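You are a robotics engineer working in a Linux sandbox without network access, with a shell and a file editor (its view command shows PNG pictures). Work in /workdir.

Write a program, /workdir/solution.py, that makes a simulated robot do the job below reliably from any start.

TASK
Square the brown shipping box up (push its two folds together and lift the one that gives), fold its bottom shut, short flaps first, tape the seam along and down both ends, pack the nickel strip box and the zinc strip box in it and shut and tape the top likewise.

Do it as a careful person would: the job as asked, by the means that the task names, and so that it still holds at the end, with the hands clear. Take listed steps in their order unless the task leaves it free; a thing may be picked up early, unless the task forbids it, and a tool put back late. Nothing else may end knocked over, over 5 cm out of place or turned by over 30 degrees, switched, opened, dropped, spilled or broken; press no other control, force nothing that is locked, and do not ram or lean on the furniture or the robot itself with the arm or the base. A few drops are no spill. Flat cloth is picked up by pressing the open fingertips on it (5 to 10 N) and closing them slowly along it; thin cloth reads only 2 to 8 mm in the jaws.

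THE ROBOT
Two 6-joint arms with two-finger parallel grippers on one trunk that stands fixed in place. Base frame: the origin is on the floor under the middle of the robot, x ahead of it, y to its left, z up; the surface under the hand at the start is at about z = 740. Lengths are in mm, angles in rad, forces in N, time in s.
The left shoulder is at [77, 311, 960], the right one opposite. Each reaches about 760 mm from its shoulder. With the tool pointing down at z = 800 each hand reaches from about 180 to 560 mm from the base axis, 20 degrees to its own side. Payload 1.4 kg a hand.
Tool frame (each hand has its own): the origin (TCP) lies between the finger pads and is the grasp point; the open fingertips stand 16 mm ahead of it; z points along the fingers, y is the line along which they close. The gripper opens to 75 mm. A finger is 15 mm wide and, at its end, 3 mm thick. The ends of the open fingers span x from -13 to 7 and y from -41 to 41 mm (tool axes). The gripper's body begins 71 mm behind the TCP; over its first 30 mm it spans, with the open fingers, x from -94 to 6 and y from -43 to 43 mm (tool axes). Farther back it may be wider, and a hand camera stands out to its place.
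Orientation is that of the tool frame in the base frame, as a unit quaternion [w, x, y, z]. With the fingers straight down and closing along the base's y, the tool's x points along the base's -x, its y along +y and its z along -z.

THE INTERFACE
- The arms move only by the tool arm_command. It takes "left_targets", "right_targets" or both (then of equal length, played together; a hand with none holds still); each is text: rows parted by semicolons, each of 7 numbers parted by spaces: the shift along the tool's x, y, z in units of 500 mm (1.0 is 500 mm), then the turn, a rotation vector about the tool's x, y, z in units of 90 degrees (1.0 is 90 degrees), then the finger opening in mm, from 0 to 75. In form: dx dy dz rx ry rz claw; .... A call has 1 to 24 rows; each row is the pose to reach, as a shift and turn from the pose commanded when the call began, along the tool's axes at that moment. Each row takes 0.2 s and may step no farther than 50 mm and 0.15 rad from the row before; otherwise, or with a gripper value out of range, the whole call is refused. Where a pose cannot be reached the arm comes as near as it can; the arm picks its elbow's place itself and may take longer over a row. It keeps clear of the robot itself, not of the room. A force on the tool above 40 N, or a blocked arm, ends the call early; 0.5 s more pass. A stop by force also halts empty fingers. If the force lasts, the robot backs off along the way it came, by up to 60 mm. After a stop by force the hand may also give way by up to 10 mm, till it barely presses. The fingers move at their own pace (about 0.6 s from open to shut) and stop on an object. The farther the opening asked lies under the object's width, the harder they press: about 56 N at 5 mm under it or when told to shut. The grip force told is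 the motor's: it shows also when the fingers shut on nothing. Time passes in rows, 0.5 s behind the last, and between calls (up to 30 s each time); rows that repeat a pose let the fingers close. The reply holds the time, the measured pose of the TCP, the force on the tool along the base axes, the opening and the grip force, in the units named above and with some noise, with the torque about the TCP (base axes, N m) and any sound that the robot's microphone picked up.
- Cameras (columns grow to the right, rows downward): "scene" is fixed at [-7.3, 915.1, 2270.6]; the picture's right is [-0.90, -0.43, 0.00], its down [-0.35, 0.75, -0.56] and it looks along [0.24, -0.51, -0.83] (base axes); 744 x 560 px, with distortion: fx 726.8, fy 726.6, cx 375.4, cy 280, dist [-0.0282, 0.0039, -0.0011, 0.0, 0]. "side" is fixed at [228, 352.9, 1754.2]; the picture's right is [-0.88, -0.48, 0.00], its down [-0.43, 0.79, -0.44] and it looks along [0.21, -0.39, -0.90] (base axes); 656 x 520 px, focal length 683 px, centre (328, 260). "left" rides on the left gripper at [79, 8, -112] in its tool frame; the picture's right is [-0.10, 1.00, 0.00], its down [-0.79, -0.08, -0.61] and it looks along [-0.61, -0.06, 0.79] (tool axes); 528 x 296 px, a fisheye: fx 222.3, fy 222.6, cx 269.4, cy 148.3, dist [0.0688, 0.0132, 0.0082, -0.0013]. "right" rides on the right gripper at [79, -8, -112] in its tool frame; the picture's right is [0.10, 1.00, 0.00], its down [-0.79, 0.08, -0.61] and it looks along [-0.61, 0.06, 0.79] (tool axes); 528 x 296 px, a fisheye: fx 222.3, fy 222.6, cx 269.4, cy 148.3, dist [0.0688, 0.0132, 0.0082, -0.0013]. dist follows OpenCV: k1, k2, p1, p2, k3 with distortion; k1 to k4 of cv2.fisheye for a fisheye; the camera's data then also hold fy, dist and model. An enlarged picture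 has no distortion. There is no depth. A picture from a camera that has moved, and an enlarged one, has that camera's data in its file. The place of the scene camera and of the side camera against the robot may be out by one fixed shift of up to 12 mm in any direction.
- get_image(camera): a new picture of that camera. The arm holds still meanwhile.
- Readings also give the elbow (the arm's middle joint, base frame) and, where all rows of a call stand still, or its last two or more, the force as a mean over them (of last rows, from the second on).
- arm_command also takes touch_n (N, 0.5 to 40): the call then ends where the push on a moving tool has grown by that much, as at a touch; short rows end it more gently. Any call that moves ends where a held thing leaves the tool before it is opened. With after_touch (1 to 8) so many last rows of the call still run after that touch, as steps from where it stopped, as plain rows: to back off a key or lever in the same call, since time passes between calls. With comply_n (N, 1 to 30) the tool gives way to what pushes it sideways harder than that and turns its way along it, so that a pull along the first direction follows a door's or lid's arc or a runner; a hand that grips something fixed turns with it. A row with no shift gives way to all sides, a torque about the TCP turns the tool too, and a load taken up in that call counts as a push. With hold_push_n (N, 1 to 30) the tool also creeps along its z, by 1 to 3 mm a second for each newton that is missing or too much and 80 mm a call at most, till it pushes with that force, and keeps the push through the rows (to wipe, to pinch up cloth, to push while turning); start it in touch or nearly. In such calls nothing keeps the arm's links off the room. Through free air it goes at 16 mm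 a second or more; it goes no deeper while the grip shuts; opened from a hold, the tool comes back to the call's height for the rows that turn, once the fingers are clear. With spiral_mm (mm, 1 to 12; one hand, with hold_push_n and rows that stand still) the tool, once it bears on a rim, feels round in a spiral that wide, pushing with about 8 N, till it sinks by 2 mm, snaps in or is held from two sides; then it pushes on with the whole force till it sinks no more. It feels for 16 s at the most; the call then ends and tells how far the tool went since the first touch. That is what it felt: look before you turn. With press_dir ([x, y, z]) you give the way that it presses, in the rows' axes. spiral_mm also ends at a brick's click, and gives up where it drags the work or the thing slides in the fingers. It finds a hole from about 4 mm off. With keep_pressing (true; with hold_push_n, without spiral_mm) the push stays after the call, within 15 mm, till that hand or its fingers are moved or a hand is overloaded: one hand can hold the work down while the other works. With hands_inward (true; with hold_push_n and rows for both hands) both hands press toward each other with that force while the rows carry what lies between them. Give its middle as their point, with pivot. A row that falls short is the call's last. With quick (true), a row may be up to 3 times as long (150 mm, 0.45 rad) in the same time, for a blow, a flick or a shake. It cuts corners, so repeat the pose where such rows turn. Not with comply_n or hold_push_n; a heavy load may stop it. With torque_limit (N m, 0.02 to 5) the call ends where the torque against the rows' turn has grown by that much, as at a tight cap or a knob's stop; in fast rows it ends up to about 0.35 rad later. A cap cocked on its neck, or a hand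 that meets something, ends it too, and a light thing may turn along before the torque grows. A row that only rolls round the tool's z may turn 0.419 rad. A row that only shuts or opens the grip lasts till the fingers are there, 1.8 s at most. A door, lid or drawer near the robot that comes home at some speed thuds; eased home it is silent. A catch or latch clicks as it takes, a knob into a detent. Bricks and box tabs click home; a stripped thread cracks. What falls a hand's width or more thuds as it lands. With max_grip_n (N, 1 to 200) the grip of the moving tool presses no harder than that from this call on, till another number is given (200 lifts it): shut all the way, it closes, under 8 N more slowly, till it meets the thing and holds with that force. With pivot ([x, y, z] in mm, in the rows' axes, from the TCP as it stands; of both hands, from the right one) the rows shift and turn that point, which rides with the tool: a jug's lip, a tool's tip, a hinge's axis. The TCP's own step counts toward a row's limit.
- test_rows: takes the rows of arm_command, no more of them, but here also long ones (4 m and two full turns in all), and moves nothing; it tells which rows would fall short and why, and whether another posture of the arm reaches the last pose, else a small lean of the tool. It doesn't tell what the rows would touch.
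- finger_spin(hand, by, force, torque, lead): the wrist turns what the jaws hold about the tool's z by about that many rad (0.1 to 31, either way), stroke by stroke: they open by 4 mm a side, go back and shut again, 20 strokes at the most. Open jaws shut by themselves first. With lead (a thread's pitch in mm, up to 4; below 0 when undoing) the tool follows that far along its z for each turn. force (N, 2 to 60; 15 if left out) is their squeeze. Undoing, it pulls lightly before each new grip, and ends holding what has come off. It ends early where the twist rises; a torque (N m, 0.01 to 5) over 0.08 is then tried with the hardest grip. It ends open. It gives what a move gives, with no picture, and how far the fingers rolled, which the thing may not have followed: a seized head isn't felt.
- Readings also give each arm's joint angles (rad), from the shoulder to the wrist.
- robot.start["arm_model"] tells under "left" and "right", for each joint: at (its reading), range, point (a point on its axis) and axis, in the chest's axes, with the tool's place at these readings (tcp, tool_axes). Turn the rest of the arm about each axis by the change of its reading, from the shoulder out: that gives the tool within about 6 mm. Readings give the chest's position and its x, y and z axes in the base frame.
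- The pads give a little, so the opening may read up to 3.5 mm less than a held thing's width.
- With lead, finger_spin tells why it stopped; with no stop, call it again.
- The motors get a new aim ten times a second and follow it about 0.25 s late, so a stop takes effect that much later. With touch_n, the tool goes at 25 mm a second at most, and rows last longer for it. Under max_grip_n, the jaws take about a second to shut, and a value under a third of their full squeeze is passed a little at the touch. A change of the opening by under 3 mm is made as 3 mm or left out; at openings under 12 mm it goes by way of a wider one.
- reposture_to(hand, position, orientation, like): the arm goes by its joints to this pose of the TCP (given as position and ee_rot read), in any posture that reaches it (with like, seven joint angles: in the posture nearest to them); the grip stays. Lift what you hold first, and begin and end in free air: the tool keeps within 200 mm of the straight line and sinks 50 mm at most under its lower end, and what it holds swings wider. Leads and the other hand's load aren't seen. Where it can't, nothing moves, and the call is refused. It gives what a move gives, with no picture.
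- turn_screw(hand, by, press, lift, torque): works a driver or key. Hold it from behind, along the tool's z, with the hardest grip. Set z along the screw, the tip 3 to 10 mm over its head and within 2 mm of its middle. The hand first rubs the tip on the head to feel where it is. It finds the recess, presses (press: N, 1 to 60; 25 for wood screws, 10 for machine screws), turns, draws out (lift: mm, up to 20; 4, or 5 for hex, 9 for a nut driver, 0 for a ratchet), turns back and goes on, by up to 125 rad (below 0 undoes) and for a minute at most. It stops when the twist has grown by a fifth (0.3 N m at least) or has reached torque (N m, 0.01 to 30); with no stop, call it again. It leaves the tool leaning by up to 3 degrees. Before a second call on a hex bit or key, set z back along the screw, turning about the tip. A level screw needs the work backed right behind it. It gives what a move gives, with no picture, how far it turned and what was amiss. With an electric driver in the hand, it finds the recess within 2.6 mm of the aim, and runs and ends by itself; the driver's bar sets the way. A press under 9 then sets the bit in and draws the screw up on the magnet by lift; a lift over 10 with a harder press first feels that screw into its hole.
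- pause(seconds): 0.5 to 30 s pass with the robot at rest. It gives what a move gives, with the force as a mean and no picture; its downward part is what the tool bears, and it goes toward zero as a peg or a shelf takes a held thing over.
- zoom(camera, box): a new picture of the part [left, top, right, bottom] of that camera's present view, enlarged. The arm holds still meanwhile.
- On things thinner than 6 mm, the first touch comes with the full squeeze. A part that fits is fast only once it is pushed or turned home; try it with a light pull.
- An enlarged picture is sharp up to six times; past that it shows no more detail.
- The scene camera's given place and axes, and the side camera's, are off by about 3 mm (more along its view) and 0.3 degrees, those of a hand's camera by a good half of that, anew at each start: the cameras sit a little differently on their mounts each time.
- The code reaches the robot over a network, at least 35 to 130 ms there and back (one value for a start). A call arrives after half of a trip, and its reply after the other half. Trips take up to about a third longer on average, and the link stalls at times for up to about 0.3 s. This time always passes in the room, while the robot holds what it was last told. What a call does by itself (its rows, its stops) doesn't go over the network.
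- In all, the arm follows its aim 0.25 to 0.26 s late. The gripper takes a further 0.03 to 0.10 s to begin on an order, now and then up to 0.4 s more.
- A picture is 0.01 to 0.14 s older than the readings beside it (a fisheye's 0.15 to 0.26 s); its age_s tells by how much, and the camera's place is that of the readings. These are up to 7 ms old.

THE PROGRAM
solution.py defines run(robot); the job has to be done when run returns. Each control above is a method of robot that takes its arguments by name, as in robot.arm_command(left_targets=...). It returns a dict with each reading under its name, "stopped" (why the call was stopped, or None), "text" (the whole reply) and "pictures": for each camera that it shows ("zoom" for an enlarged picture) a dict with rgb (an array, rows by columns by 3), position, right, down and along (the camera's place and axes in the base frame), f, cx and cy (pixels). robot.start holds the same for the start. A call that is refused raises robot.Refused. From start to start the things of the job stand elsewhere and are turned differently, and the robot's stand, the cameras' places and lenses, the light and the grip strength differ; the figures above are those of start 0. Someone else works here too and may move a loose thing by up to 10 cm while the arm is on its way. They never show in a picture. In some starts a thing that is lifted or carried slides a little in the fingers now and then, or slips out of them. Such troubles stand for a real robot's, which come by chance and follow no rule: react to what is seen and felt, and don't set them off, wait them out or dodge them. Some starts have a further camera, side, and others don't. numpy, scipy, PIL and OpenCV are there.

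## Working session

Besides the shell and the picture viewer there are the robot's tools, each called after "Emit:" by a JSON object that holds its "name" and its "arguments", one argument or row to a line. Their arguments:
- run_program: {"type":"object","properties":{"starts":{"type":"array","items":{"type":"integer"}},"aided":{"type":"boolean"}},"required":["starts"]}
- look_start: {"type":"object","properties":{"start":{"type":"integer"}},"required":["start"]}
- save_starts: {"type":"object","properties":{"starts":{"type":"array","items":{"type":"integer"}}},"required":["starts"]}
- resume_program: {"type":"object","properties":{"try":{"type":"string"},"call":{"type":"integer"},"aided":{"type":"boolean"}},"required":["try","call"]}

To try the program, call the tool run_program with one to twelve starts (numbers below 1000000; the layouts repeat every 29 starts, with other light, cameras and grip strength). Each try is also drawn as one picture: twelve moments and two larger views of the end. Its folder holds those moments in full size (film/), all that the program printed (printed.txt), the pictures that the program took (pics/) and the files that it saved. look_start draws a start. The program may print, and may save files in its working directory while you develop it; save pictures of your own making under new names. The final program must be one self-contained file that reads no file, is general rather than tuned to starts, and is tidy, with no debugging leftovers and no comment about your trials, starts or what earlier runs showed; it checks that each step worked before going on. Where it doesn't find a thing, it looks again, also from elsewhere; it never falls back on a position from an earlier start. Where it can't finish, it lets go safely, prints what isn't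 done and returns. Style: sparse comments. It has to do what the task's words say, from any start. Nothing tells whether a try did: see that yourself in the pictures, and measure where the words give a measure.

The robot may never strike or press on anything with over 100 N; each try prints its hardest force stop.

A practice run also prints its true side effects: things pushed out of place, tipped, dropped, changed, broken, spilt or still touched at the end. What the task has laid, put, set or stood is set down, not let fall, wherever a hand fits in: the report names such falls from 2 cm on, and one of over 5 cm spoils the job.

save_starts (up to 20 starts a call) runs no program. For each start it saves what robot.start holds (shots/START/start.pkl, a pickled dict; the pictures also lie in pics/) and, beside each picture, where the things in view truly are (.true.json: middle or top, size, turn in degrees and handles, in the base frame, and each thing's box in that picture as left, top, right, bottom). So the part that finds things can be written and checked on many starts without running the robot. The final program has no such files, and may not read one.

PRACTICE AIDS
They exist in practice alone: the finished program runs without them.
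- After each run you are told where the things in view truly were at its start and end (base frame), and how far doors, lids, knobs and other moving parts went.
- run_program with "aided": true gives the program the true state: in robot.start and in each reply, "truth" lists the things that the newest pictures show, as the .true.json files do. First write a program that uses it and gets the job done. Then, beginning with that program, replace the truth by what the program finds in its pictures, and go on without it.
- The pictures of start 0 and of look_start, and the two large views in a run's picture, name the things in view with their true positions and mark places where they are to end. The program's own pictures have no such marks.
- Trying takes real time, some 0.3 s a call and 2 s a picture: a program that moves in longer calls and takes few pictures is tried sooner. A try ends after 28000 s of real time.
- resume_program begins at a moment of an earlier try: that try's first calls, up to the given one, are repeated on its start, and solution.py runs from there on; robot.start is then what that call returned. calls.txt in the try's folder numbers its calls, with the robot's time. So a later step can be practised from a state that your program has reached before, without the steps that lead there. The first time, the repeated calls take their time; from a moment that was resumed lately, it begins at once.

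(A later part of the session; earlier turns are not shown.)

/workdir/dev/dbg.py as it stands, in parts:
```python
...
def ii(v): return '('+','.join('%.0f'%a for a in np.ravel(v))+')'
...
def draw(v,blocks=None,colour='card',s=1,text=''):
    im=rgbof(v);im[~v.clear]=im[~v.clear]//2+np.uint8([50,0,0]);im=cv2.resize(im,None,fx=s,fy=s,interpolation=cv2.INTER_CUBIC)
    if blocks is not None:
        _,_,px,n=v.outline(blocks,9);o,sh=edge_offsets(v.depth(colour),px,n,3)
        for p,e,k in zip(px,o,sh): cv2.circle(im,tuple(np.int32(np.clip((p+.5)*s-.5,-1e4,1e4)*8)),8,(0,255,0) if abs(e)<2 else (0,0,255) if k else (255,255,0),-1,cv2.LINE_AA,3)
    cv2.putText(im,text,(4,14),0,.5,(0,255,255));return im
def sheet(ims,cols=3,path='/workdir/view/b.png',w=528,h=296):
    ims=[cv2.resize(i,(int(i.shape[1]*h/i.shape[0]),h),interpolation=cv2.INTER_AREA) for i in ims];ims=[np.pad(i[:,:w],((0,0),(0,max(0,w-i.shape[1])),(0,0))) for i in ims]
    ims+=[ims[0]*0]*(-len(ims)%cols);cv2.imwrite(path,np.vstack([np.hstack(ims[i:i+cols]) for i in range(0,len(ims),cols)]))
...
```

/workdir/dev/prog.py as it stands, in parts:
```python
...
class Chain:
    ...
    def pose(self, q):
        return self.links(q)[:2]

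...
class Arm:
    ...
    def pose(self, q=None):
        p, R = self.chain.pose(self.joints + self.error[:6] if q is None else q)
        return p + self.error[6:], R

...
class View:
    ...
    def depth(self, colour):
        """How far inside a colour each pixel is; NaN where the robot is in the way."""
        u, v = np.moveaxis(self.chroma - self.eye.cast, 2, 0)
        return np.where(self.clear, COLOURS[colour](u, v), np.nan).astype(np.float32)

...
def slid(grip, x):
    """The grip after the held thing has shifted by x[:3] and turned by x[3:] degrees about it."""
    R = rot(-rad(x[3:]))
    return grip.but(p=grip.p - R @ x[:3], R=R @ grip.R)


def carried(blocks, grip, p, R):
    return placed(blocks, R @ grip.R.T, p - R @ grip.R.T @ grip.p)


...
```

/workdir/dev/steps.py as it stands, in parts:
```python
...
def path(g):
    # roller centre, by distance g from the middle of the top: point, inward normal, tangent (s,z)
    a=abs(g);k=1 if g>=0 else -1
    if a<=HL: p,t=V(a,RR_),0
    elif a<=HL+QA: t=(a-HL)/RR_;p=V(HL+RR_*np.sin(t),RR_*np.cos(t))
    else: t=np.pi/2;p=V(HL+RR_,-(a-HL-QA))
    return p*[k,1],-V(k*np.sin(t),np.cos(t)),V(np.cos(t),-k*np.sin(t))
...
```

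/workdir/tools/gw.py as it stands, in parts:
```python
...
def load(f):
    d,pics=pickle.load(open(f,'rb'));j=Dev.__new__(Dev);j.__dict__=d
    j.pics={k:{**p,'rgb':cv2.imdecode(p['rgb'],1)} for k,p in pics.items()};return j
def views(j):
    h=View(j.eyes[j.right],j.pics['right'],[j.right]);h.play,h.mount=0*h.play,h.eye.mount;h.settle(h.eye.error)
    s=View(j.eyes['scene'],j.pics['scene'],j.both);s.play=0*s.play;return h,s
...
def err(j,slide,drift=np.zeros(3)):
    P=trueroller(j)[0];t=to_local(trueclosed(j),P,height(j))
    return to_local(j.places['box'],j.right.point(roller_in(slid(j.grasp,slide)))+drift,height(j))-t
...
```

```bash
cd /workdir; sed -n 290,540p src/h_job.py; cat dev/dbg.py; cat tools/sub.py tools/l.sh tools/from.sh
```

```text
        self.meet({arm: framed(x, on_long(arm.side, 95, -35), height) for arm in self.both})
        go([(68, -25), (64, -10)], step=15)
        go([(62, 0), (62, 15, 5), (62, 22, 7)], step=6, hold=3)
        self.log("long", tips())
        if np.ptp(tips()) > 104:  # the long flaps have met the short ones, which give way slowly
            go([(60, 20, 12)], step=6, hold=3)
            for i in range(60):
                if np.ptp(tips()) < 90:
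                    break
                self.wait(4)
            self.log("waited", i * 4, tips())
        go([(60, 35, 7), (58, 45, 7), (55, 60, 6), (52, 75, 6), (50, 90, 7)], step=6)
        self.wait(30)
        self.log("shut", *[to_local(x, arm.point(), height) for arm in self.both])
        if max(arm.point()[2] for arm in self.both) > height + 15:
            raise Trouble("the long flaps do not go down")
        x = np.r_[from_local(x, tips().mean() * Y)[:2], x[2]]
        self.move({left: framed(x, [on_long(1, 54, 70), on_long(1, 54, 45), holding(-70, 10, 62), holding(-70, -9, 52)], height)}, step=15)
        self.move({left: framed(x, [holding(-70, -9, 30), holding(-70, -9, 10, 4), holding(-70, -9, 0, 9)], height)}, step=8, hold=2)
        self.move({left: left.goal.but(force=-HOLD * Z), right: [right.goal.but(force=0 * Z), framed(x, on_long(-1, 70, 45), height)]}, step=15)
        self.places["box"], self.obstacles["box"], self.box_shape = x, shut_box(x, end), partial(shut_box, end=end)
        self.log("held", to_local(x, left.point(), height))

    def grasp_gun(self, x, lean, lift):
        arm, grip = self.right, on_handle(lean)
        goal = framed(x, grip)
        self.travel(arm, goal.but(-75 * goal.R[:, 2]), hold=2)
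        fit = self.fit_loose("gun", [self.look(arm), self.look("scene")], x)
        if not fit.good or norm(fit.x[:2] - x[:2]) > 12:
            raise Trouble("the gun has been moved")
        self.move({arm: framed(fit.x, grip)}, step=15, hold=2)
        self.log("at gun", arm.lag())
        self.grip(arm, 0)
        self.check_grip(arm, *GUN_GAP)
        self.gun_home = fit.x if self.gun_home is None else self.gun_home
        self.grasp, self.handle, self.slide, self.seated, self.places["gun"] = grip, grip, np.zeros(6), None, fit.x
        self.watch_grip()
        self.log("seated", self.seen)
        arm.mass, arm.mass_at, arm.held = GUN_MASS, grip.R.T @ (ROLLER + (-110, 55, 0) - grip.p), in_hand(GUN, grip)
        del self.obstacles["gun"]
        self.move({arm: arm.goal.but(lift * Z)}, step=15, hold=2)
        self.check_grip(arm, *GUN_GAP)

    def shift_gun(self, x, place):
        self.grasp_gun(x, best_of(range(-6, 31, 3), lambda lean: [self.gun_margins(p, lean) for p in (x, place)]), 20)
        self.lay_gun(place)

    def take_gun(self, lean):
        """Takes the gun by its handle, after laying it farther out if the hand has no room to lean."""
        def margins(place):
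            return [self.gun_margins(place, lean), self.room(on_table(GUN, place), ("gun", "shelf")) + 10,
                    self.support(place, (60, 50)) + 20, 55 - norm(place - x) / 8]

        x = self.find_loose("gun")
        if self.gun_margins(x, lean).min() < 28:
            self.shift_gun(x, best_of([x + (dx, dy, 0) for dx in range(-100, 181, 20) for dy in (-40, 0, 40)], margins))
            x = self.find_loose("gun")
        self.grasp_gun(x, lean, 120)

    def lay_gun(self, x):
        arm, goal = self.right, framed(x, self.handle)
        if arm.goal.tcp[2] > TABLE + 100:
            self.travel(arm, goal.but(110 * Z, gap=0))
        self.set_down(arm, goal, *GUN_GAP)
        self.note("gun", x)
        self.move({arm: arm.goal.but(-70 * goal.R[:, 2], force=0 * Z)}, step=15)

    def return_gun(self):
        for _ in range(3):
            x = self.find_loose("gun")
            if norm(x[:2] - self.gun_home[:2]) < 25 and abs(wrap(x[2] - self.gun_home[2])) < 12:
                return
            self.shift_gun(x, self.gun_home)
        raise Trouble("the gun is not back in its place")

    def watch_grip(self):
        """Sees from the hand's camera how far the gun has slid since it was taken."""
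        def fit(start, *reaches):
            return Fit(lambda x: carried(GUN_NEAR, slid(self.grasp, x), *arm.pose()), np.zeros(6), (4, 2, 4, 0.5, 3, 1.2), [view],
                       "gun", reaches=(*reaches, 4, 3, 2), spacing=2, start=start)

        arm = self.right
        self.check_grip(arm, *GUN_GAP)
        view = self.look(arm, [arm])
        view.play, view.mount = 0 * view.play, view.eye.mount
        fits = [fit(self.slide)]
        if fits[0].score < 0.8:
            fits += [fit(self.slide + (0, 0, z, 0, turn, 0), 12, 8, 6) for z, turn in ((0, 0), (-6, 4), (6, -4), (6, 4), (-6, -4))]
        best = max(fits, key=lambda f: f.score + 0.08 * (f is fits[0]))
        self.seen = best.score, best.x
        if best.score > 0.78 and best.matched > 50:
            self.slide, self.seated = best.x, best.x if self.seated is None else self.seated
            now = slid(self.grasp, self.slide - self.seated)
            if norm(self.grasp.R @ (roller_in(now) - roller_in(self.handle)) / (10, 10, 8)) > 1:
                self.handle = now

    def watch_box(self):
        """Sees from the fixed camera whether the box has been dragged."""
        view = self.look("scene")
        view.play = 0 * view.play
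        fit = Fit(self.box_shape, self.places["box"], (5, 5, 1.2), [view], "card", reaches=(8, 6, 4, 3, 3))
        if fit.score > 0.45 and fit.matched > 30:
            self.places["box"] = fit.x

    def tape(self, end, depth):
        """Rolls the gun up the far wall, along the seam and down the near wall; tells whether the tape is in one piece."""
        left, right = self.both
        height, last = RIM[end], CORNER + depth
        offset, side = np.zeros(3), 0

        def roller():
            return to_local(self.places["box"], right.point(roller_in(self.handle)), height) - offset

        def at(way, out=0, press=0, **options):
            return taping(self.handle, way, out, **options).but(force=press * track(way)[1])

        def freedom(goal):
            q, slack = right.solve(goal)
            return min(3.5 * slack, right.fold(q), 28)

        def on_box(goal):
            turned = [goal.but(offset + side * Y, R=goal.R @ Ry(-angle)) for angle in np.arange(0, 7, 0.25)]
            return max(framed(self.places["box"], turned, height), key=freedom)

        def go(*goals, **options):
            goals = [on_box(goal) for goal in goals]
            self.move({right: goals, left: [left.goal.but(force=-goal.force * (0.6, 0.6, 0) - HOLD * Z) for goal in goals]}, **options)

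        def land(way):
            nonlocal side
            self.watch_grip()
            self.watch_box()
            aimed = way
            for out, press in ((9, 0), (7, 0), (0, 2), (0, 4.5), (0, PRESS)):
                go(at(aimed, out, press), step=10)
                self.log("  ", roller())
                aimed += 0.6 * np.clip(way - way_of(roller()), -10, 10)
                side -= 0.7 * roller()[1] * (press == 0)
            self.log("land", way, roller(), side, self.probe(height), self.sounds[-8:])

        def roll(stop):
            nonlocal offset, side
            on, normal, tangent = track(stop)
            pull, steer = 0.8, 0
            for i in range(100):
                if i % 6 == 5 or abs(roller()[1]) > 8:
                    self.watch_grip()
                    self.watch_box()
                offset = offset + 0.6 * normal * ((roller() - on) @ normal)
                p = roller()
                way = stop + (p - on) @ tangent
                if abs(offset @ normal) > 16 or abs(p[1]) > 20:
                    raise Trouble("the roller has left the seam")
                if way >= stop or pull > 3 and way > CORNER + 22:
                    return go(at(way, 2), hold=0)
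                side, steer = np.clip(side - 0.2 * p[1], -10, 10), 0.7 * steer + 0.3 * np.clip(0.7 * p[1], -4, 4)
                here, ahead = (at(w, steer=steer).but(force=PRESS * normal + pull * tangent) for w in (way, way + 4))
                right.goal = on_box(here)
                right.q = right.solve(right.goal)[0]
                go(ahead, hold=0)
                moved = (roller() - p) @ tangent
                pull = np.clip(pull + np.clip((4 - moved) * (0.1 if moved < 4 else 0.2), -2, 0.4), -0.5, 5)
                self.trace(i, way, p[1], self.sounds.count("rip"), pull, height, True)
            raise Trouble("the roller does not move on")

        self.travel(right, on_box(at(-CORNER, 25).but(40 * Z)), hold=2)
        self.watch_box()
        go(at(-CORNER, 15), at(-last, 11), step=12, hold=2)
        land(-last)
        roll(-CORNER - 16)
        self.sounds = ""
        go(*(at(way, 13) for way in (-CORNER, -112, -99, -88)), step=10, hold=2)
        land(-88)
        if to_local(self.places["box"], left.goal.p)[1] < 25:
            aside = [holding(-70, -9, 0), holding(-70, 0, 25), holding(-50, 50, 25), holding(0, 50, 15), holding(0, 50, 0, HOLD)]
            self.move({left: framed(self.places["box"], aside, height)}, step=15)
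        roll(82)
        go(*(at(way, 9) for way in (90, 99, 112, CORNER, CORNER + 15)), step=10, hold=2)
        land(CORNER + 15)
        whole = "snap" not in self.sounds
        roll(last)
        self.sounds = ""
        for slope in range(40, 70, 4):
            if "snap" not in self.sounds:
                go(at(last, 0, 4, slope=slope))
                self.log("cut", slope, roller(), self.sounds[-10:])
        go(at(last, 12, slope=52), at(CORNER, 15, slope=55), at(CORNER, 0, slope=55).but(70 * Z), step=12)
        self.log("whole", whole)
        self.move({left: [left.goal.but(force=0 * Z), left.goal.but(50 * Z, force=0 * Z)]})
        return whole

    def probe(self, *a):
        pass

    trace = probe

    def turn_over(self):
        """Lifts the box between two fingertips low on its walls, so that it swings over, and sets it down."""
        x = lengthwise(self.find_box(partial(shut_box, end="bottom"), [self.places["box"]], (15, 15, 6)))
        site, below = self.sites["landing"], 84
        start, half, bias = RIM["bottom"] + 2 - below, 73, np.zeros(3)

        def goals(place, z, out=0, squeeze=9):
            return {arm: framed(place, pinching(arm.side, -8, 0, half + out, squeeze), z).but(bias * arm.side) for arm in self.both}

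        def span():
            return norm(self.left.point(self.left.goal.at) - self.right.point(self.right.goal.at))

        self.meet(goals(x, start + 110, 45, 0))
        self.move(goals(x, start, 25, 0), step=20)
        self.move(goals(x, start, 5, 0), step=10)
        self.move(goals(x, start, -5, 0), step=4)
        self.move(goals(x, start, -5), hold=2)
        half = span() / 2
        x = np.r_[x[:2] + np.mean([arm.lag() @ Rz(x[2])[:, 1] for arm in self.both]) * Rz(x[2])[:2, 1], x[2]]
        self.log("pinch", half, x)
        radius, over = np.hypot(110, below), site - (52, 0, 0)
        way = [(*x, start), (*x, 935), (*over, 935), (*over, TABLE + radius * cos(20))]
        way += [(*(over + radius * (sin(a) - sin(20)) * X), TABLE - 2 + radius * cos(a)) for a in (35, 45, 52.6)]
        for a, b in zip(np.array(way), np.array(way[1:])):
            count = pieces(norm(b - a) / 16)
            for *place, z in np.linspace(a, b, count + 1)[1:]:
                self.move(goals(place, z), step=8, turn=0.07, hold=0)
                uneven, across = (self.left.lag() - self.right.lag()) / 2 + bias, Rz(place[2])[:, 1]
                bias = np.clip(bias - 0.6 * (uneven - across * (uneven @ across)), -25, 25)
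                if span() < 2 * half - 15:
                    raise Trouble("the box has slipped from the fingers")
            self.log("swing", b, span() - 2 * half, bias)
        self.move(goals(place, z, 0, 0), step=5)
        self.move(goals(place, z, 25, 0), step=5)
        self.move(goals(place, z + 130, 50, 0))
        self.places["box"] = site

    def pack(self, name, along):
        arm, x = self.left, self.find_standing("top")
        if not self.within_reach(name):
            self.stow(name, self.obstacles["box"])
        self.take_strip(name, along=OFF_CENTRE)
        place = np.r_[from_local(lengthwise(x), along * X)[:2], x[2]]
        goal = best_of([on_strip(place, turn, 0, OFF_CENTRE, TABLE + 2 * CARD).but(gap=0) for turn in (90, -90)],
                       lambda goal: self.margins(arm, [goal, goal.but(180 * Z)], ("table", *MOVABLE)))
        self.log("pack", self.margins(arm, [goal, goal.but(180 * Z)], ("table", *MOVABLE)), goal.R[:, 0])
        way = [self.eased(arm, goal.but(lift * Z)) for lift in range(175, 50, -20)]
        self.meet({arm: way[0]})
        self.check_grip(arm, *STRIP_GAP)
        self.firm_up(arm)
        self.move({arm: [g.but(force=arm.goal.force) for g in way]}, step=15)
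        self.set_down(arm, goal, *STRIP_GAP, gap=60)
        self.move({arm: [g.but(gap=60) for g in way[::-1]]}, step=15)
import sys,os,pickle,glob,json,time
sys.path.insert(0,'/workdir/dev')
from prog import *
import prog
np.set_printoptions(precision=2,suppress=True,linewidth=170)
def ii(v): return '('+','.join('%.0f'%a for a in np.ravel(v))+')'
def ff(v): return '('+','.join('%.1f'%a for a in np.ravel(v))+')'
def rgbof(v):
    g=1/np.maximum(np.exp(v.chroma).max(2),1)*v.light
    return np.clip(np.dstack([np.exp(v.chroma[...,1])*g,g,np.exp(v.chroma[...,0])*g])*1.25,0,255).astype(np.uint8)
def draw(v,blocks=None,colour='card',s=1,text=''):
    im=rgbof(v);im[~v.clear]=im[~v.clear]//2+np.uint8([50,0,0]);im=cv2.resize(im,None,fx=s,fy=s,interpolation=cv2.INTER_CUBIC)
    if blocks is not None:
        _,_,px,n=v.outline(blocks,9);o,sh=edge_offsets(v.depth(colour),px,n,3)
        for p,e,k in zip(px,o,sh): cv2.circle(im,tuple(np.int32(np.clip((p+.5)*s-.5,-1e4,1e4)*8)),8,(0,255,0) if abs(e)<2 else (0,0,255) if k else (255,255,0),-1,cv2.LINE_AA,3)
    cv2.putText(im,text,(4,14),0,.5,(0,255,255));return im
def sheet(ims,cols=3,path='/workdir/view/b.png',w=528,h=296):
    ims=[cv2.resize(i,(int(i.shape[1]*h/i.shape[0]),h),interpolation=cv2.INTER_AREA) for i in ims];ims=[np.pad(i[:,:w],((0,0),(0,max(0,w-i.shape[1])),(0,0))) for i in ims]
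    ims+=[ims[0]*0]*(-len(ims)%cols);cv2.imwrite(path,np.vstack([np.hstack(ims[i:i+cols]) for i in range(0,len(ims),cols)]))
def things(s):
    T={}
    for f in glob.glob('/workdir/shots/%d/pics/*.true.json'%s): T.update({t['name'].replace('brown shipping ',''):t for t in json.load(open(f))['things']})
    return T
DRY=bool(os.environ.get('DRY'))
def quiet():
    if not DRY: sys.stdout=open('log.txt','w',buffering=1)
def armstr(a):
    return '%s%s e%s g%.0f'%(a.name[0].upper(),ii(a.point(a.goal.at)),ii(a.lag()),a.gap)
def fmt(a):
    if isinstance(a,(float,np.floating)): return '%.2f'%a if abs(a)<3 else '%.1f'%a
    if isinstance(a,np.ndarray): return ff(a)
    if isinstance(a,(list,tuple)): return '['+' '.join(map(fmt,a))+']'
    return str(a)
Base=getattr(prog,'Job',Watcher)
class Dev(Base):
    n=0;verbose=False
    def __init__(s,robot):
        s.truth={};s.took(robot.start);super().__init__(robot)
    def took(s,r):
        for t in r.get('truth',[]): s.truth[t['name'].replace('brown shipping ','')]=t
    def call(s,control,**k):
        s.n+=1;r=super().call(control,**k);s.took(r)
        if control=='get_image': s.pics={**getattr(s,'pics',{}),**r['pictures']}
        if r.get('heard') not in(None,'','rip') or r.get('stopped'): print(s.n,'**',r.get('heard') or '',r.get('stopped') or '')
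        for k_,v in r.items():
            if 'reach' in k_:
                a=s.left if k_.startswith('left') else s.right;Q=[a.chain.solve(p,R)[0]+a.error[:6] for p,R,_ in s.rows.get(a,[])[-4:]]
                print(s.n,'** reach',a.name,str(v)[:100],[(ii(deg(q)),int(a.fold(q)),int(distance(a.body(q,22),np.array(s.obstacles['shelf'])).min())) for q in Q[-2:]])
        return r
    def send(s,rows):
        s.rows=rows;super().send(rows);s.rows={}
    def log(s,*a): print(s.n,*map(fmt,a))
    def move(s,paths,**k):
        for a,p in paths.items():
            for g in([p] if isinstance(p,Goal) else p):
                sl=a.solve(g)[1]
                if sl<-1: print('  ! slack %.0f'%sl,a.name,ii(g.p),ii(deg(a.solve(g)[0])));break
        super().move(paths,**k)
        if s.verbose: print(s.n,*[armstr(a) for a in paths])
    def save(s,name):
        if DRY: return
        d={k:v for k,v in s.__dict__.items() if k not in('robot','pics','rows')};pickle.dump(d,open('ck_%s.pkl'%name,'wb'));print('CHECKPOINT',name,s.n)
def restore(robot,run,name):
    j=Dev.__new__(Dev);j.__dict__=pickle.load(open(glob.glob('/workdir/runs/%s*/ck_%s.pkl'%(run,name))[0],'rb'));j.robot=robot
    if DRY: robot.attach(j)
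    return j
def tbox(s):
    T=s.truth;g=lambda n:('%.0f'%T['box '+n]['now']) if 'box '+n in T and 'now' in T['box '+n] else '-'
    b=T.get('box',{})
    return 'T front%s yaw %s tilt %s shear %s B %s T %s'%(ii(b.get('centre',[])),b.get('yaw'),b.get('tilt'),g('left wall'),'/'.join(g(k+' bottom flap') for k in('left','right','front','back')),'/'.join(g(k+' top flap') for k in('left','right','front','back')))
def _fb(s,*a,**k):
    try: return Base.find_box(s,*a,**k)
    finally: print('    ',tbox(s))
def _fit(s,shape,x,spread,views):
    f=Base.fit_box(s,shape,x,spread,views)
    if not DRY: sheet([draw(v,f.blocks,text='%d %.2f'%(s.n,f.score)) for v in views],3,'fit_%04d_%d.jpg'%(s.n,f.good))
    return f
Dev.find_box=_fb;Dev.fit_box=_fit
def stages(j,*steps):
    for name,f in steps:
        try: f()
        except Trouble as e: print('TROUBLE',name,e,tbox(j));j.save('fail');return False
        except Exception:
            import traceback;print('TROUBLE CRASH',traceback.format_exc()[-700:]);j.save('fail');return False
        j.save(name)
    return True
def trueroller(s):
    from scipy.optimize import least_squares
    g=s.truth['red tape gun'];C=vec(*g['centre']);H=vec(*g['handles'][0])-C;G0=s.right.pose()[1]@s.handle.R.T
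    def res(w):
        G=rot(w)@G0;y=rad(g['yaw'])
        return np.r_[G@vec(-94,-17,0)-H,100*(G[2,2]-cos(g['tilt'])),100*(G[1,0]*np.cos(y)-G[0,0]*np.sin(y)),2*w]
    w=least_squares(res,np.zeros(3)).x;G=rot(w)@G0
    return C+G@vec(141.5,-50.5,0),G,deg(G0.T@w)
def trueclosed(s):
    t=s.truth['box'];u=Rz(t['yaw'])@X;v=np.cross(Z,u);c=vec(*t['centre'])
    k=np.sign(v@(vec(*s.truth['box back wall']['centre'])-c));c=c+72*k*v;return vec(c[0],c[1],wrap(t['yaw'],180))

def plan(j):
    j.survey();j.plan_sites();print({k:ii(v) for k,v in j.sites.items()})
def STEPS(j):
    def seal(e): return [('short '+e,lambda:j.fold_short(e)),('long '+e,lambda:j.fold_long(e)),('gun '+e,lambda:j.attempt(j.take_gun,j.sites[e][3],arms=[j.right])),('tape '+e,lambda:j.tape(e,j.sites[e][4])),('lay '+e,lambda:j.lay_gun(j.places['gun']))]
    return [('survey',lambda:plan(j)),('flat',lambda:j.attempt(j.place_flat)),('square',j.square_up),('stand',j.stand_up),*seal('bottom'),('over',j.turn_over),('nickel',lambda:j.attempt(j.pack,'nickel',33)),('zinc',lambda:j.attempt(j.pack,'zinc',-33)),*seal('top'),('home',j.return_gun),('park',j.park)]
def go(robot,run=None,after=None,until=None):
    quiet();j=restore(robot,run,after) if run else Dev(robot);S=STEPS(j);N=[n for n,_ in S]
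    stages(j,*S[N.index(after)+1 if run else 0:N.index(until)+1 if until else None]);return j
def _probe(s,height):
    P,G,w=trueroller(s);b=trueclosed(s);x=s.places['box'];t=to_local(b,P,height);r=to_local(x,s.right.point(roller_in(s.handle)),height);r0=to_local(x,s.right.point(roller_in(s.grasp)),height)
    return 'true%s err%s raw%s box%s seen %.1f %s'%(ii(t),ii(r-t),ii(r0-t),ii(b-x),s.seen[0],ff(s.seen[1][[0,2,4,5]]))
Dev.probe=_probe
def _trace(s,i,way,y,press,pull,height,rip):
    s.tr=(s.tr if i%6 else [])+['%.0f/%.0f'%(way,y)]
    if i%6==5: print(s.n,*s.tr,'P%d/%.1f'%(press,pull),s.probe(height))
Dev.trace=_trace
def _wb(s):
    Base.watch_box(s)
    try:
        pics={k:{**p,'rgb':cv2.imencode('.png',p['rgb'])[1]} for k,p in s.pics.items() if k in('right','scene')}
        d={k:v for k,v in s.__dict__.items() if k not in('robot','pics','rows')};pickle.dump((d,pics),open('w_%04d.pkl'%s.n,'wb'))
    except Exception as e: print('dump',e)
Dev.watch_box=_wb
import glob
def sub(a,b,n=1):
    fs=[f for f in glob.glob('/workdir/src/*.py') if a in open(f).read()]
    assert len(fs)==1,(a,fs)
    s=open(fs[0]).read();assert s.count(a)==n,(a,s.count(a));open(fs[0],'w').write(s.replace(a,b))
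def redef(name,text):
    import re
    for f in glob.glob('/workdir/src/*.py'):
        s=open(f).read();m=re.search(r'^( *)def %s\(.*?(?=\n+\1(?:def |@)|\n\n\n\S|\n*\Z)'%name,s,re.S|re.M)
        if m:
            open(f,'w').write(s[:m.start()]+text.strip('\n')+s[m.end():]);return
    assert 0,name
#!/bin/bash
# logs of the last run (all starts): [grep pattern] [max lines per start] [skip]
cd /workdir; n=${RUN:-$(ls -d runs/*/ | sort -V | tail -1 | sed 's#runs/##; s/_.*//')}
for d in $(ls -d runs/${n}_* | sort -V); do echo "== $d"; grep -E "${1:-.}" $d/log.txt | tail -n +${3:-1} | sed 's/\.0\b//g; s/-0\b/0/g' | cut -c1-${W:-200} | head -${2:-40}; done
#!/bin/bash
# logs of the last run from a checkpoint on: checkpoint [exclude pattern] [max]
cd /workdir; n=${RUN:-$(ls -d runs/*/ | sort -V | tail -1 | sed 's#runs/##; s/_.*//')}
for d in $(ls -d runs/${n}_* | sort -V); do echo "== $d"; (if grep -q "CHECKPOINT $1" $d/log.txt; then sed -n "/CHECKPOINT $1/,\$p" $d/log.txt; else tail -${TAIL:-12} $d/log.txt; fi) | grep -vE "${2:-^[0-9]+ (confirm|gun|zinc|nickel) }" | sed 's/\.0\b//g; s/-0\b/0/g' | cut -c1-${W:-170} | head -${3:-70}; done
```

```bash
cd /workdir; mkdir -p old/c12; cp src/*.py old/c12/; RUN=092 tools/l.sh "pop|TROUBLE|\*\*" 8; cat tools/gw.py; cat tools/plan.py | head -40; ls dev
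```

```text
== runs/092_start30
125 pop 2.24 112.4 -223.2 (-5.4,105.7,1.1) (1.8,-211.7,36.9)
TROUBLE square the box was not found as it should be T front(380,211,770) yaw -85 tilt 16 shear 17 B 1/1/0/0 T 0/0/1/0
== runs/092_start34
124 pop 4 112.2 -221.2 (-6.9,106.3,1.3) (-1.6,-215.2,34.2)
343 ** snap 
370 **  stopped in row 2 (left hand): the arm was blocked; the commanded pose is now the measured one
TROUBLE over a move was stopped: stopped in row 2 (left hand): the arm was blocked; the commanded pose is now the measured one T front(411,-92,856) yaw 175 tilt 89 shear 89 B 90/90/90/90 T 0/0/1/-1
== runs/092_start41
110 pop 0.61 113.4 -217.9 (-18.6,55.6,25.9) (-12.6,-163.6,61.4)
TROUBLE square the fold did not rise T front(401,58,742) yaw -87 tilt 0 shear 2 B 0/0/0/0 T 0/0/0/0
== runs/092_start48
55 ** reach left row 2 (row 2: the arm would meet the robot's body; short by 6 mm and 0 rad) [('(5,12,162,7,71,92)', 129, 13), ('(5,12,162,7,71,92)', 129, 13)]
64 ** reach left row 3 (row 3: the arm would meet the robot's body; short by 13 mm and 0 rad) [('(5,12,162,7,71,93)', 130, 14), ('(5,12,162,7,71,93)', 130, 14)]
73 ** reach left row 3 (row 3: the arm would meet the robot's body; short by 10 mm and 0 rad) [('(5,12,162,7,71,93)', 131, 14), ('(5,12,162,7,71,93)', 131, 14)]
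89 ** reach left row 2 (row 2: the arm would meet the robot's body; short by 5 mm and 0 rad) [('(5,12,162,7,71,92)', 128, 13), ('(5,12,162,7,71,92)', 128, 13)]
98 ** reach left row 3 (row 3: the arm would meet the robot's body; short by 10 mm and 0 rad) [('(5,12,162,7,71,93)', 130, 14), ('(5,12,162,7,71,93)', 130, 14)]
107 ** reach left row 3 (row 3: the arm would meet the robot's body; short by 12 mm and 0 rad) [('(5,12,162,7,71,93)', 131, 15), ('(5,12,162,7,71,93)', 131, 15)]
123 ** reach left row 3 (row 3: the arm would meet the robot's body; short by 14 mm and 0.017 rad) [('(5,12,162,7,71,92)', 128, 14), ('(5,12,162,7,71,92)', 128, 14)]
132 ** reach left row 3 (row 3: the arm would meet the robot's body; short by 14 mm and 0 rad) [('(5,12,162,7,71,93)', 130, 14), ('(5,12,162,7,71,93)', 130, 14)]
== runs/092_start51
109 pop 2.74 109.7 -223.7 (-9.2,103.7,3) (1.9,-219.1,33.5)
331 ** snap 
492 ** reach right row 1 (row 1: the arm can't take that pose from this posture; short by 0 mm and 0.07 rad) [('(29,40,81,47,98,28)', 205, 154), ('(29,40,81,47,98,28)', 205, 154)]
687 ** snap, rip 
688 ** snap 
== runs/092_start55
110 pop 1.43 111.4 -221.4 (-10.8,105.6,0.4) (1.5,-215.1,34.6)
334 ** snap 
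581 ** snap, rip 
679 ** snap, rip 
686 ** snap 
import sys;sys.path.insert(0,'/workdir/dev')
from dbg import *
def load(f):
    d,pics=pickle.load(open(f,'rb'));j=Dev.__new__(Dev);j.__dict__=d
    j.pics={k:{**p,'rgb':cv2.imdecode(p['rgb'],1)} for k,p in pics.items()};return j
def views(j):
    h=View(j.eyes[j.right],j.pics['right'],[j.right]);h.play,h.mount=0*h.play,h.eye.mount;h.settle(h.eye.error)
    s=View(j.eyes['scene'],j.pics['scene'],j.both);s.play=0*s.play;return h,s
def height(j): return RIM[j.box_shape.keywords['end']]
def err(j,slide,drift=np.zeros(3)):
    P=trueroller(j)[0];t=to_local(trueclosed(j),P,height(j))
    return to_local(j.places['box'],j.right.point(roller_in(slid(j.grasp,slide)))+drift,height(j))-t
if __name__=='__main__':
  ims=[]
  for run in sys.argv[1:]:
    print(run);prev=None
    for f in sorted(glob.glob('/workdir/runs/%s/w_*.pkl'%run))[::2]:
        j=load(f);h,s=views(j);arm=j.right
        if prev is None or prev[0]!=height(j): prev=height(j),j.seated
        shape=lambda x:carried(GUN_NEAR,slid(j.grasp,x),*arm.pose())
        def fit(vs,c,start,*reaches,sp=(4,2,4,.5,3,1.2)): return Fit(shape,c,sp,vs,'gun',reaches=(*reaches,4,3,2),spacing=2,start=start)
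        a=fit([h],j.slide*(0,0,1,0,1,0),j.slide,6)
        s.play=np.r_[[0]*9,5,5,5,0,0,0]
        b=fit([h,s],j.slide*(0,0,1,0,1,0),j.slide,8,6)
        s.play=0*s.play
        c=Fit(lambda d:placed(b.blocks,np.eye(3),np.r_[d,0]),(0,0),(5,5),[s],'gun',reaches=(6,4,3,2),spacing=3)
        print(f[-8:-4],'raw',ii(err(j,np.zeros(6))),'a',ii(err(j,a.x)),ff(a.x[[0,2,4]]),'%.2f'%a.score,'b',ii(err(j,b.x)),ff(b.x[[0,2,4]]),'c',ii(err(j,b.x,np.r_[c.x,0])),'%d/%d'%c.counts[0],'box',ii(trueclosed(j)-j.places['box']))
        if int(f[-8:-4])%5==0: 
            im=draw(s,c.blocks,'gun',2);p=(s.project(b.blocks[-1:,0])[0]*2).astype(int);ims.append(im[max(0,p[1]-148):p[1]+148,max(0,p[0]-200):p[0]+200])
  sheet(ims[:12],4,w=400)
import sys;sys.path.insert(0,'/workdir/dev')
from dbg import *
class Rb: start=pickle.load(open('/workdir/shots/0/start.pkl','rb'))
S=pickle.load(open('/workdir/dev/sites.pkl','rb'))
def site(s):
    j=Dev(Rb) if hasattr(prog,'Job') else Planner(Rb);d=S[s];j.bounds,j.leaflet=d['bounds'],d['leaflet'];j.obstacles['leaflet']=on_table(LEAFLET,j.leaflet);j.places['box']=d['places']['box'];j.obstacles['box']=lying_box(j.places['box'])
    for k in LOOSE: j.note(k,d['places'][k])
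    return j
def low(m):
    v=[np.min(a) for a in m];k=int(np.argmin(v));return '%.0f#%d.%d'%(v[k],k,np.argmin(m[k]))
if __name__=='__main__':
  for s in map(int,sys.argv[1:]):
    j=site(s);t=time.time();j.plan_sites();T=j.sites;A=j.work_area()
    print(s,ii(T['flat']),ii(T['bottom flaps'][:2]),low(j.squaring_margins(np.r_[T['flat'],T['bottom flaps'][:2]])),'|',ii(T['top flaps']),low(j.short_flap_margins(T['top flaps'],'top')),*['| '+ii(T[e])+' '+low(j.sealing_margins(T[e],e)) for e in RIM],'|',ii([distance(corners(j.obstacles[k]),A).min() for k in STRIPS]),'%.0fs'%(time.time()-t))
__pycache__
dbg.py
exp_stroke.py
geo.py
mot.py
mot2.py
prog.py
sites.pkl
steps.py
```

```bash
cd /workdir; cat > tools/gm.py <<'E'
import sys;sys.path.insert(0,'/workdir/tools')
from gw import *
ims=[]
for run in sys.argv[1:]:
    ref=None;out=[]
    for k,f in enumerate(sorted(glob.glob('/workdir/runs/%s/w_*.pkl'%run))):
        j=load(f);h,s=views(j);d=h.depth('gun');m=d>0
        if ref is None: ref=d>0.15
        out.append('%.2f/%.2f'%((ref&(d<=0)).sum()/ref.sum(),j.seen[0]))
        if k in(0,8,17): ims.append(draw(h,carried(GUN_NEAR,slid(j.grasp,j.slide),*j.right.pose()),'gun',text=f[-20:]))
    print(run,*out)
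sheet(ims[:9],3)
E
python3 tools/gm.py 092_start51 092_start55 092_start34
```

```text
092_start51 0.00/0.97 0.31/0.81 0.35/0.79 0.35/0.89 0.35/0.85 0.36/0.81 0.35/0.86 0.35/0.82 0.35/0.81 0.35/0.81 0.36/0.83 0.36/0.81 0.36/0.80 0.36/0.87 0.37/0.83 0.40/0.83 0.25/1.00 0.15/0.72 0.20/0.77 0.21/0.77 0.18/0.83 0.17/0.80 0.17/0.81 0.20/0.79 0.20/0.88 0.20/0.80 0.19/0.80 0.18/0.84 0.23/0.82 0.24/0.73 0.27/0.73
092_start55 0.00/0.89 0.15/0.84 0.20/0.93 0.19/0.90 0.19/0.89 0.19/0.88 0.19/0.86 0.19/0.86 0.19/0.81 0.18/0.77 0.19/0.77 0.18/0.91 0.22/0.90 0.24/0.79 0.20/0.95 0.18/1.00 0.25/1.00 0.26/1.00 0.20/0.90 0.21/0.96 0.21/0.92 0.21/0.91 0.20/0.77 0.21/0.79 0.22/0.88 0.22/0.61 0.21/0.52 0.21/0.61 0.19/0.61
092_start34 0.00/0.95 0.20/0.85 0.25/0.82 0.25/0.83 0.24/0.87 0.24/0.87 0.24/0.90 0.25/0.90 0.25/0.84 0.26/0.80 0.26/0.84 0.29/0.82 0.27/0.82 0.28/0.91 0.25/0.82 0.23/0.86
```

View /workdir/view/b.png

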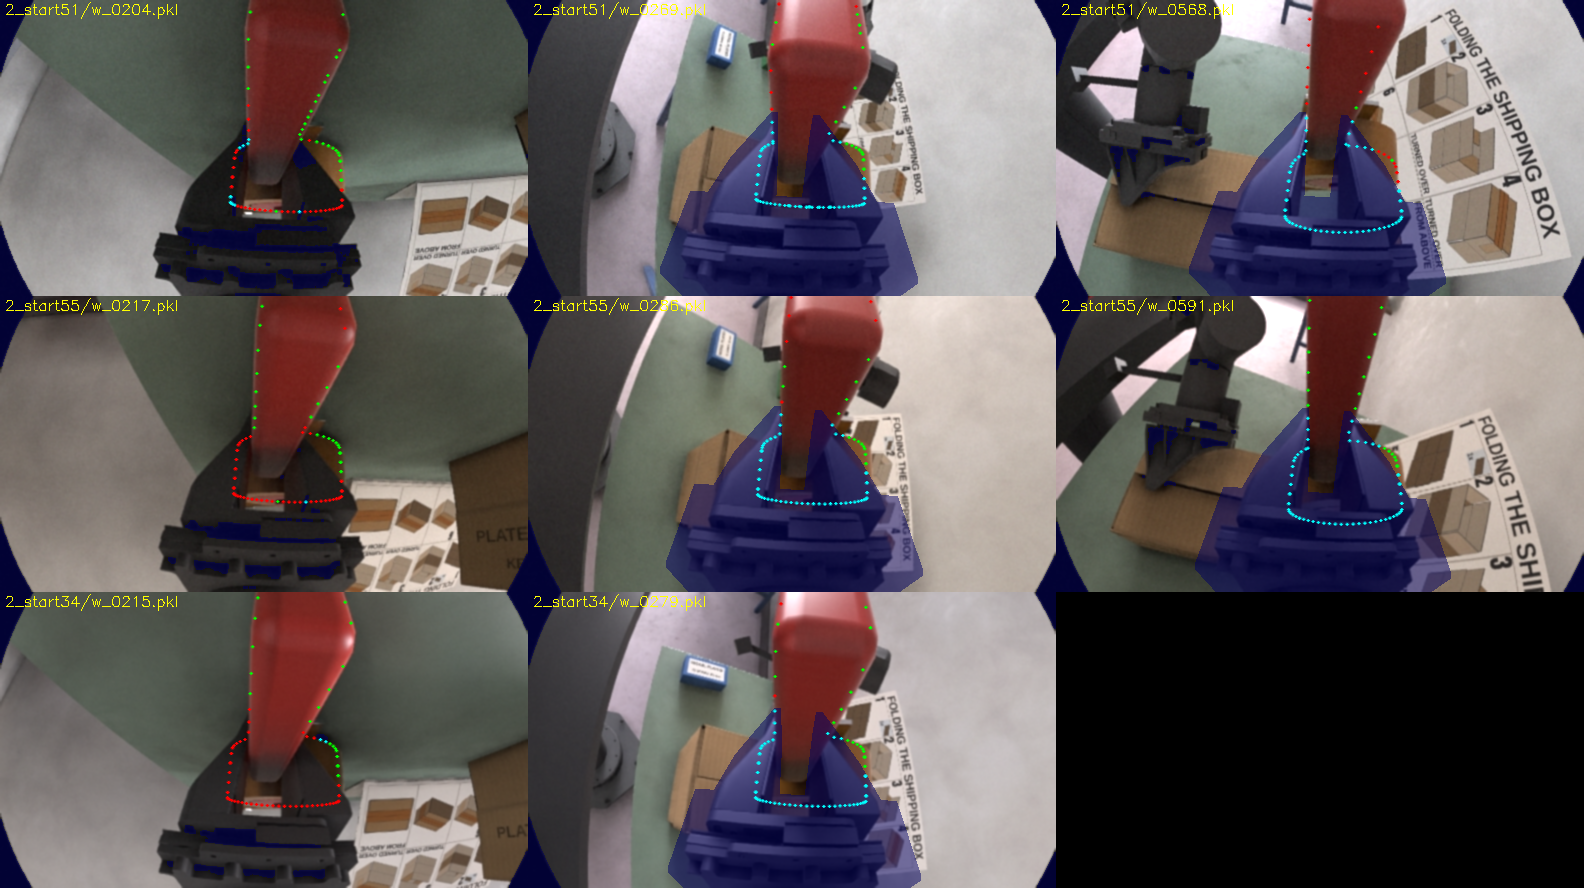

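```bash
cd /workdir; cat > tools/gm.py <<'E'
import sys;sys.path.insert(0,'/workdir/tools')
from gw import *
for run in sys.argv[1:]:
    out=[]
    for k,f in enumerate(sorted(glob.glob('/workdir/runs/%s/w_*.pkl'%run))[1::2]):
        j=load(f)
        if abs(j.right.gap-21)>6: continue
        h,s=views(j);arm=j.right
        def fit(c,*reaches): return Fit(lambda x:carried(GUN_NEAR,slid(j.grasp,x),*arm.pose()),c,(4,2,4,.5,3,1.2),[h],'gun',reaches=(*reaches,4,3,2),spacing=2)
        F=[fit(vec(0,0,-t*.8,0,t,0),12,8,6) for t in(0,9,18,-9)]
        print(f[-18:-4],*['%5.1f/%3.0f %.2f %3d |'%(a.x[4],a.x[2],a.score,a.matched) for a in F],ii(err(j,np.zeros(6))))
E
python3 tools/gm.py 092_start51 092_start55 092_start34 | cut -c7-
```

```text
1/w_0207   1.6/  1 0.80  78 |   6.4/ -6 0.44  69 |  19.2/-18 0.43 127 |  -1.1/  5 0.70  60 | (3,1,6)
1/w_0227   1.7/  2 0.75  98 |   6.7/ -5 0.49  75 |  18.0/-19 0.57 211 |  -2.8/  2 0.57  73 | (-8,2,4)
1/w_0245   1.9/  2 0.85  89 |   6.9/ -6 0.39  62 |  19.5/-17 0.26  48 |  -1.7/  7 0.74  64 | (-2,-3,2)
1/w_0261   1.6/  1 0.83  86 |   7.0/ -6 0.41  64 |  18.3/-17 0.62 386 |  -2.4/  8 0.72  61 | (-2,-6,-0)
1/w_0277   1.5/  1 0.78  75 |   6.6/ -7 0.43  68 |  17.9/-15 0.68 392 |  -2.7/  8 0.67  62 | (-3,-8,-1)
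1/w_0293   1.6/  1 0.81  73 |   6.5/ -7 0.44  67 |  19.4/-18 0.35  80 |  -6.0/ 10 0.49  36 | (-3,-7,-4)
1/w_0305   1.6/  2 0.89  82 |   6.6/ -6 0.46  72 |  22.4/-21 0.20  35 |  -1.7/  6 0.72  68 | (0,-11,-2)
1/w_0325   1.7/  2 0.71  90 |   6.0/ -5 0.41  64 |  19.1/-17 0.28  61 |  -7.3/  9 0.39  46 | (5,-14,-1)
1/w_0568   6.5/ -6 0.67  70 |  15.4/-13 0.76 138 |  17.2/-15 0.81 153 |  -6.1/  4 0.54  43 | (2,-70,2)
1/w_0588   9.1/ -6 0.70  76 |  13.8/-12 0.68 101 |  16.2/-15 0.75 123 |  -0.2/  2 0.41  33 | (-7,-68,-12)
1/w_0606   9.3/ -6 0.76  78 |  15.5/-14 0.70 106 |  16.7/-15 0.81 138 |  -2.5/  7 0.56  35 | (-7,-73,2)
1/w_0622   8.7/ -7 0.74  77 |  13.3/-13 0.81 101 |  15.2/-15 0.88 149 |  -1.9/  4 0.51  36 | (-3,-75,1)
1/w_0638   9.1/ -9 0.73  80 |  14.6/-15 0.79 120 |  15.0/-17 0.85 144 |  -7.7/  8 0.32  32 | (-9,-74,3)
1/w_0654   8.2/ -9 0.72  75 |  14.0/-16 0.74  99 |  16.4/-18 0.83 147 |  -7.6/  7 0.30  31 | (-11,-74,2)
1/w_0670   8.3/ -9 0.53  62 |  14.5/-18 0.67 112 |  14.8/-17 0.77 121 |  -8.1/  5 0.23  17 | (-10,-73,2)
5/w_0220  -0.4/ -2 0.87  78 |   6.4/ -9 0.41  56 |  21.9/-17 0.24  35 |  -3.2/  2 0.75  57 | (3,1,2)
5/w_0241  -0.1/ -2 0.89  81 |   6.4/-10 0.48  67 |  21.9/-17 0.25  35 |  -2.4/  1 0.72  58 | (2,1,2)
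5/w_0262  -0.1/ -2 0.90  77 |   5.9/ -9 0.43  59 |  22.0/-19 0.23  33 |  -2.0/  0 0.73  61 | (-0,-0,-1)
5/w_0278  -0.1/ -3 0.77  72 |   5.8/-10 0.37  54 |  23.0/-19 0.27  38 |  -3.0/  1 0.66  57 | (-1,-1,-3)
5/w_0294  -0.2/ -3 0.77  71 |   5.7/-11 0.35  51 |  24.0/-20 0.27  37 |  -2.5/  0 0.69  63 | (-0,-1,-4)
5/w_0310   0.0/ -2 0.91  82 |   6.0/-10 0.47  67 |  21.1/-15 0.30  38 |  -1.9/  1 0.78  62 | (0,1,-4)
5/w_0330  -0.4/ -3 0.81 103 |   5.5/-11 0.39  60 |  17.9/-20 0.64 367 |  -5.7/  4 0.67  76 | (5,-1,1)
5/w_0571   0.3/ -4 1.00 104 |   9.1/-13 0.63 103 |  11.6/-15 0.60 107 |  -2.0/ -1 0.97  93 | (3,1,3)
5/w_0591   0.8/ -5 1.00  83 |   9.8/-15 0.60  71 |  10.7/-15 0.59  72 |  -3.2/ -0 0.90  62 | (-8,-1,3)
5/w_0608   0.1/ -5 0.96  70 |  10.6/-16 0.55  60 |  12.1/-16 0.53  72 |  -2.6/ -2 0.91  59 | (-4,-2,-2)
5/w_0624   0.0/ -5 0.92  67 |   9.9/-16 0.55  63 |  11.5/-16 0.55  73 |  -2.4/ -2 0.79  58 | (-4,-2,-3)
5/w_0640  -0.3/ -4 0.79  59 |   7.6/-15 0.56  76 |   9.8/-16 0.52  68 |  -2.8/ -1 0.72  54 | (1,-4,-3)
5/w_0656   2.1/ -6 0.54  60 |   5.3/-11 0.52  73 |   9.2/-15 0.53  73 |  -4.5/  2 0.60  51 | (-1,-2,-5)
5/w_0669   2.8/ -6 0.61  59 |   6.0/-10 0.52  71 |   8.8/-14 0.58  76 |  -3.9/  2 0.62  50 | (1,-2,-3)
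4/w_0218   1.2/  1 0.85  69 |   6.2/ -6 0.41  54 |  21.2/-17 0.25  40 |  -2.5/  6 0.76  51 | (4,8,3)
4/w_0238   1.4/  1 0.83  70 |   6.5/ -6 0.40  54 |  22.1/-15 0.26  37 |  -2.1/  6 0.80  66 | (-4,7,3)
4/w_0255   1.0/  1 0.88  81 |   6.0/ -6 0.44  60 |  16.6/-18 0.37  84 |  -1.6/  5 0.76  62 | (2,5,-1)
4/w_0271   0.7/  2 0.91  79 |   6.4/ -6 0.43  59 |  19.7/-12 0.35  44 |  -2.1/  6 0.77  59 | (1,6,-3)
4/w_0287   0.6/  1 0.82  72 |   6.1/ -6 0.40  54 |  16.8/-13 0.80 486 |  -2.8/  6 0.71  60 | (1,4,-5)
4/w_0303   0.7/  1 0.81  75 |   5.9/ -6 0.43  59 |  20.0/-13 0.30  43 |  -1.3/  4 0.65  53 | (1,3,-8)
4/w_0316   0.7/  2 0.90  83 |   5.7/ -5 0.49  68 |  19.6/-11 0.27  38 |  -1.1/  5 0.75  62 | (5,3,-4)
4/w_0336   0.6/  2 0.93  86 |   5.5/ -5 0.50  68 |  18.0/-12 0.44  62 |  -0.9/  4 0.81  67 | (11,1,1)
```

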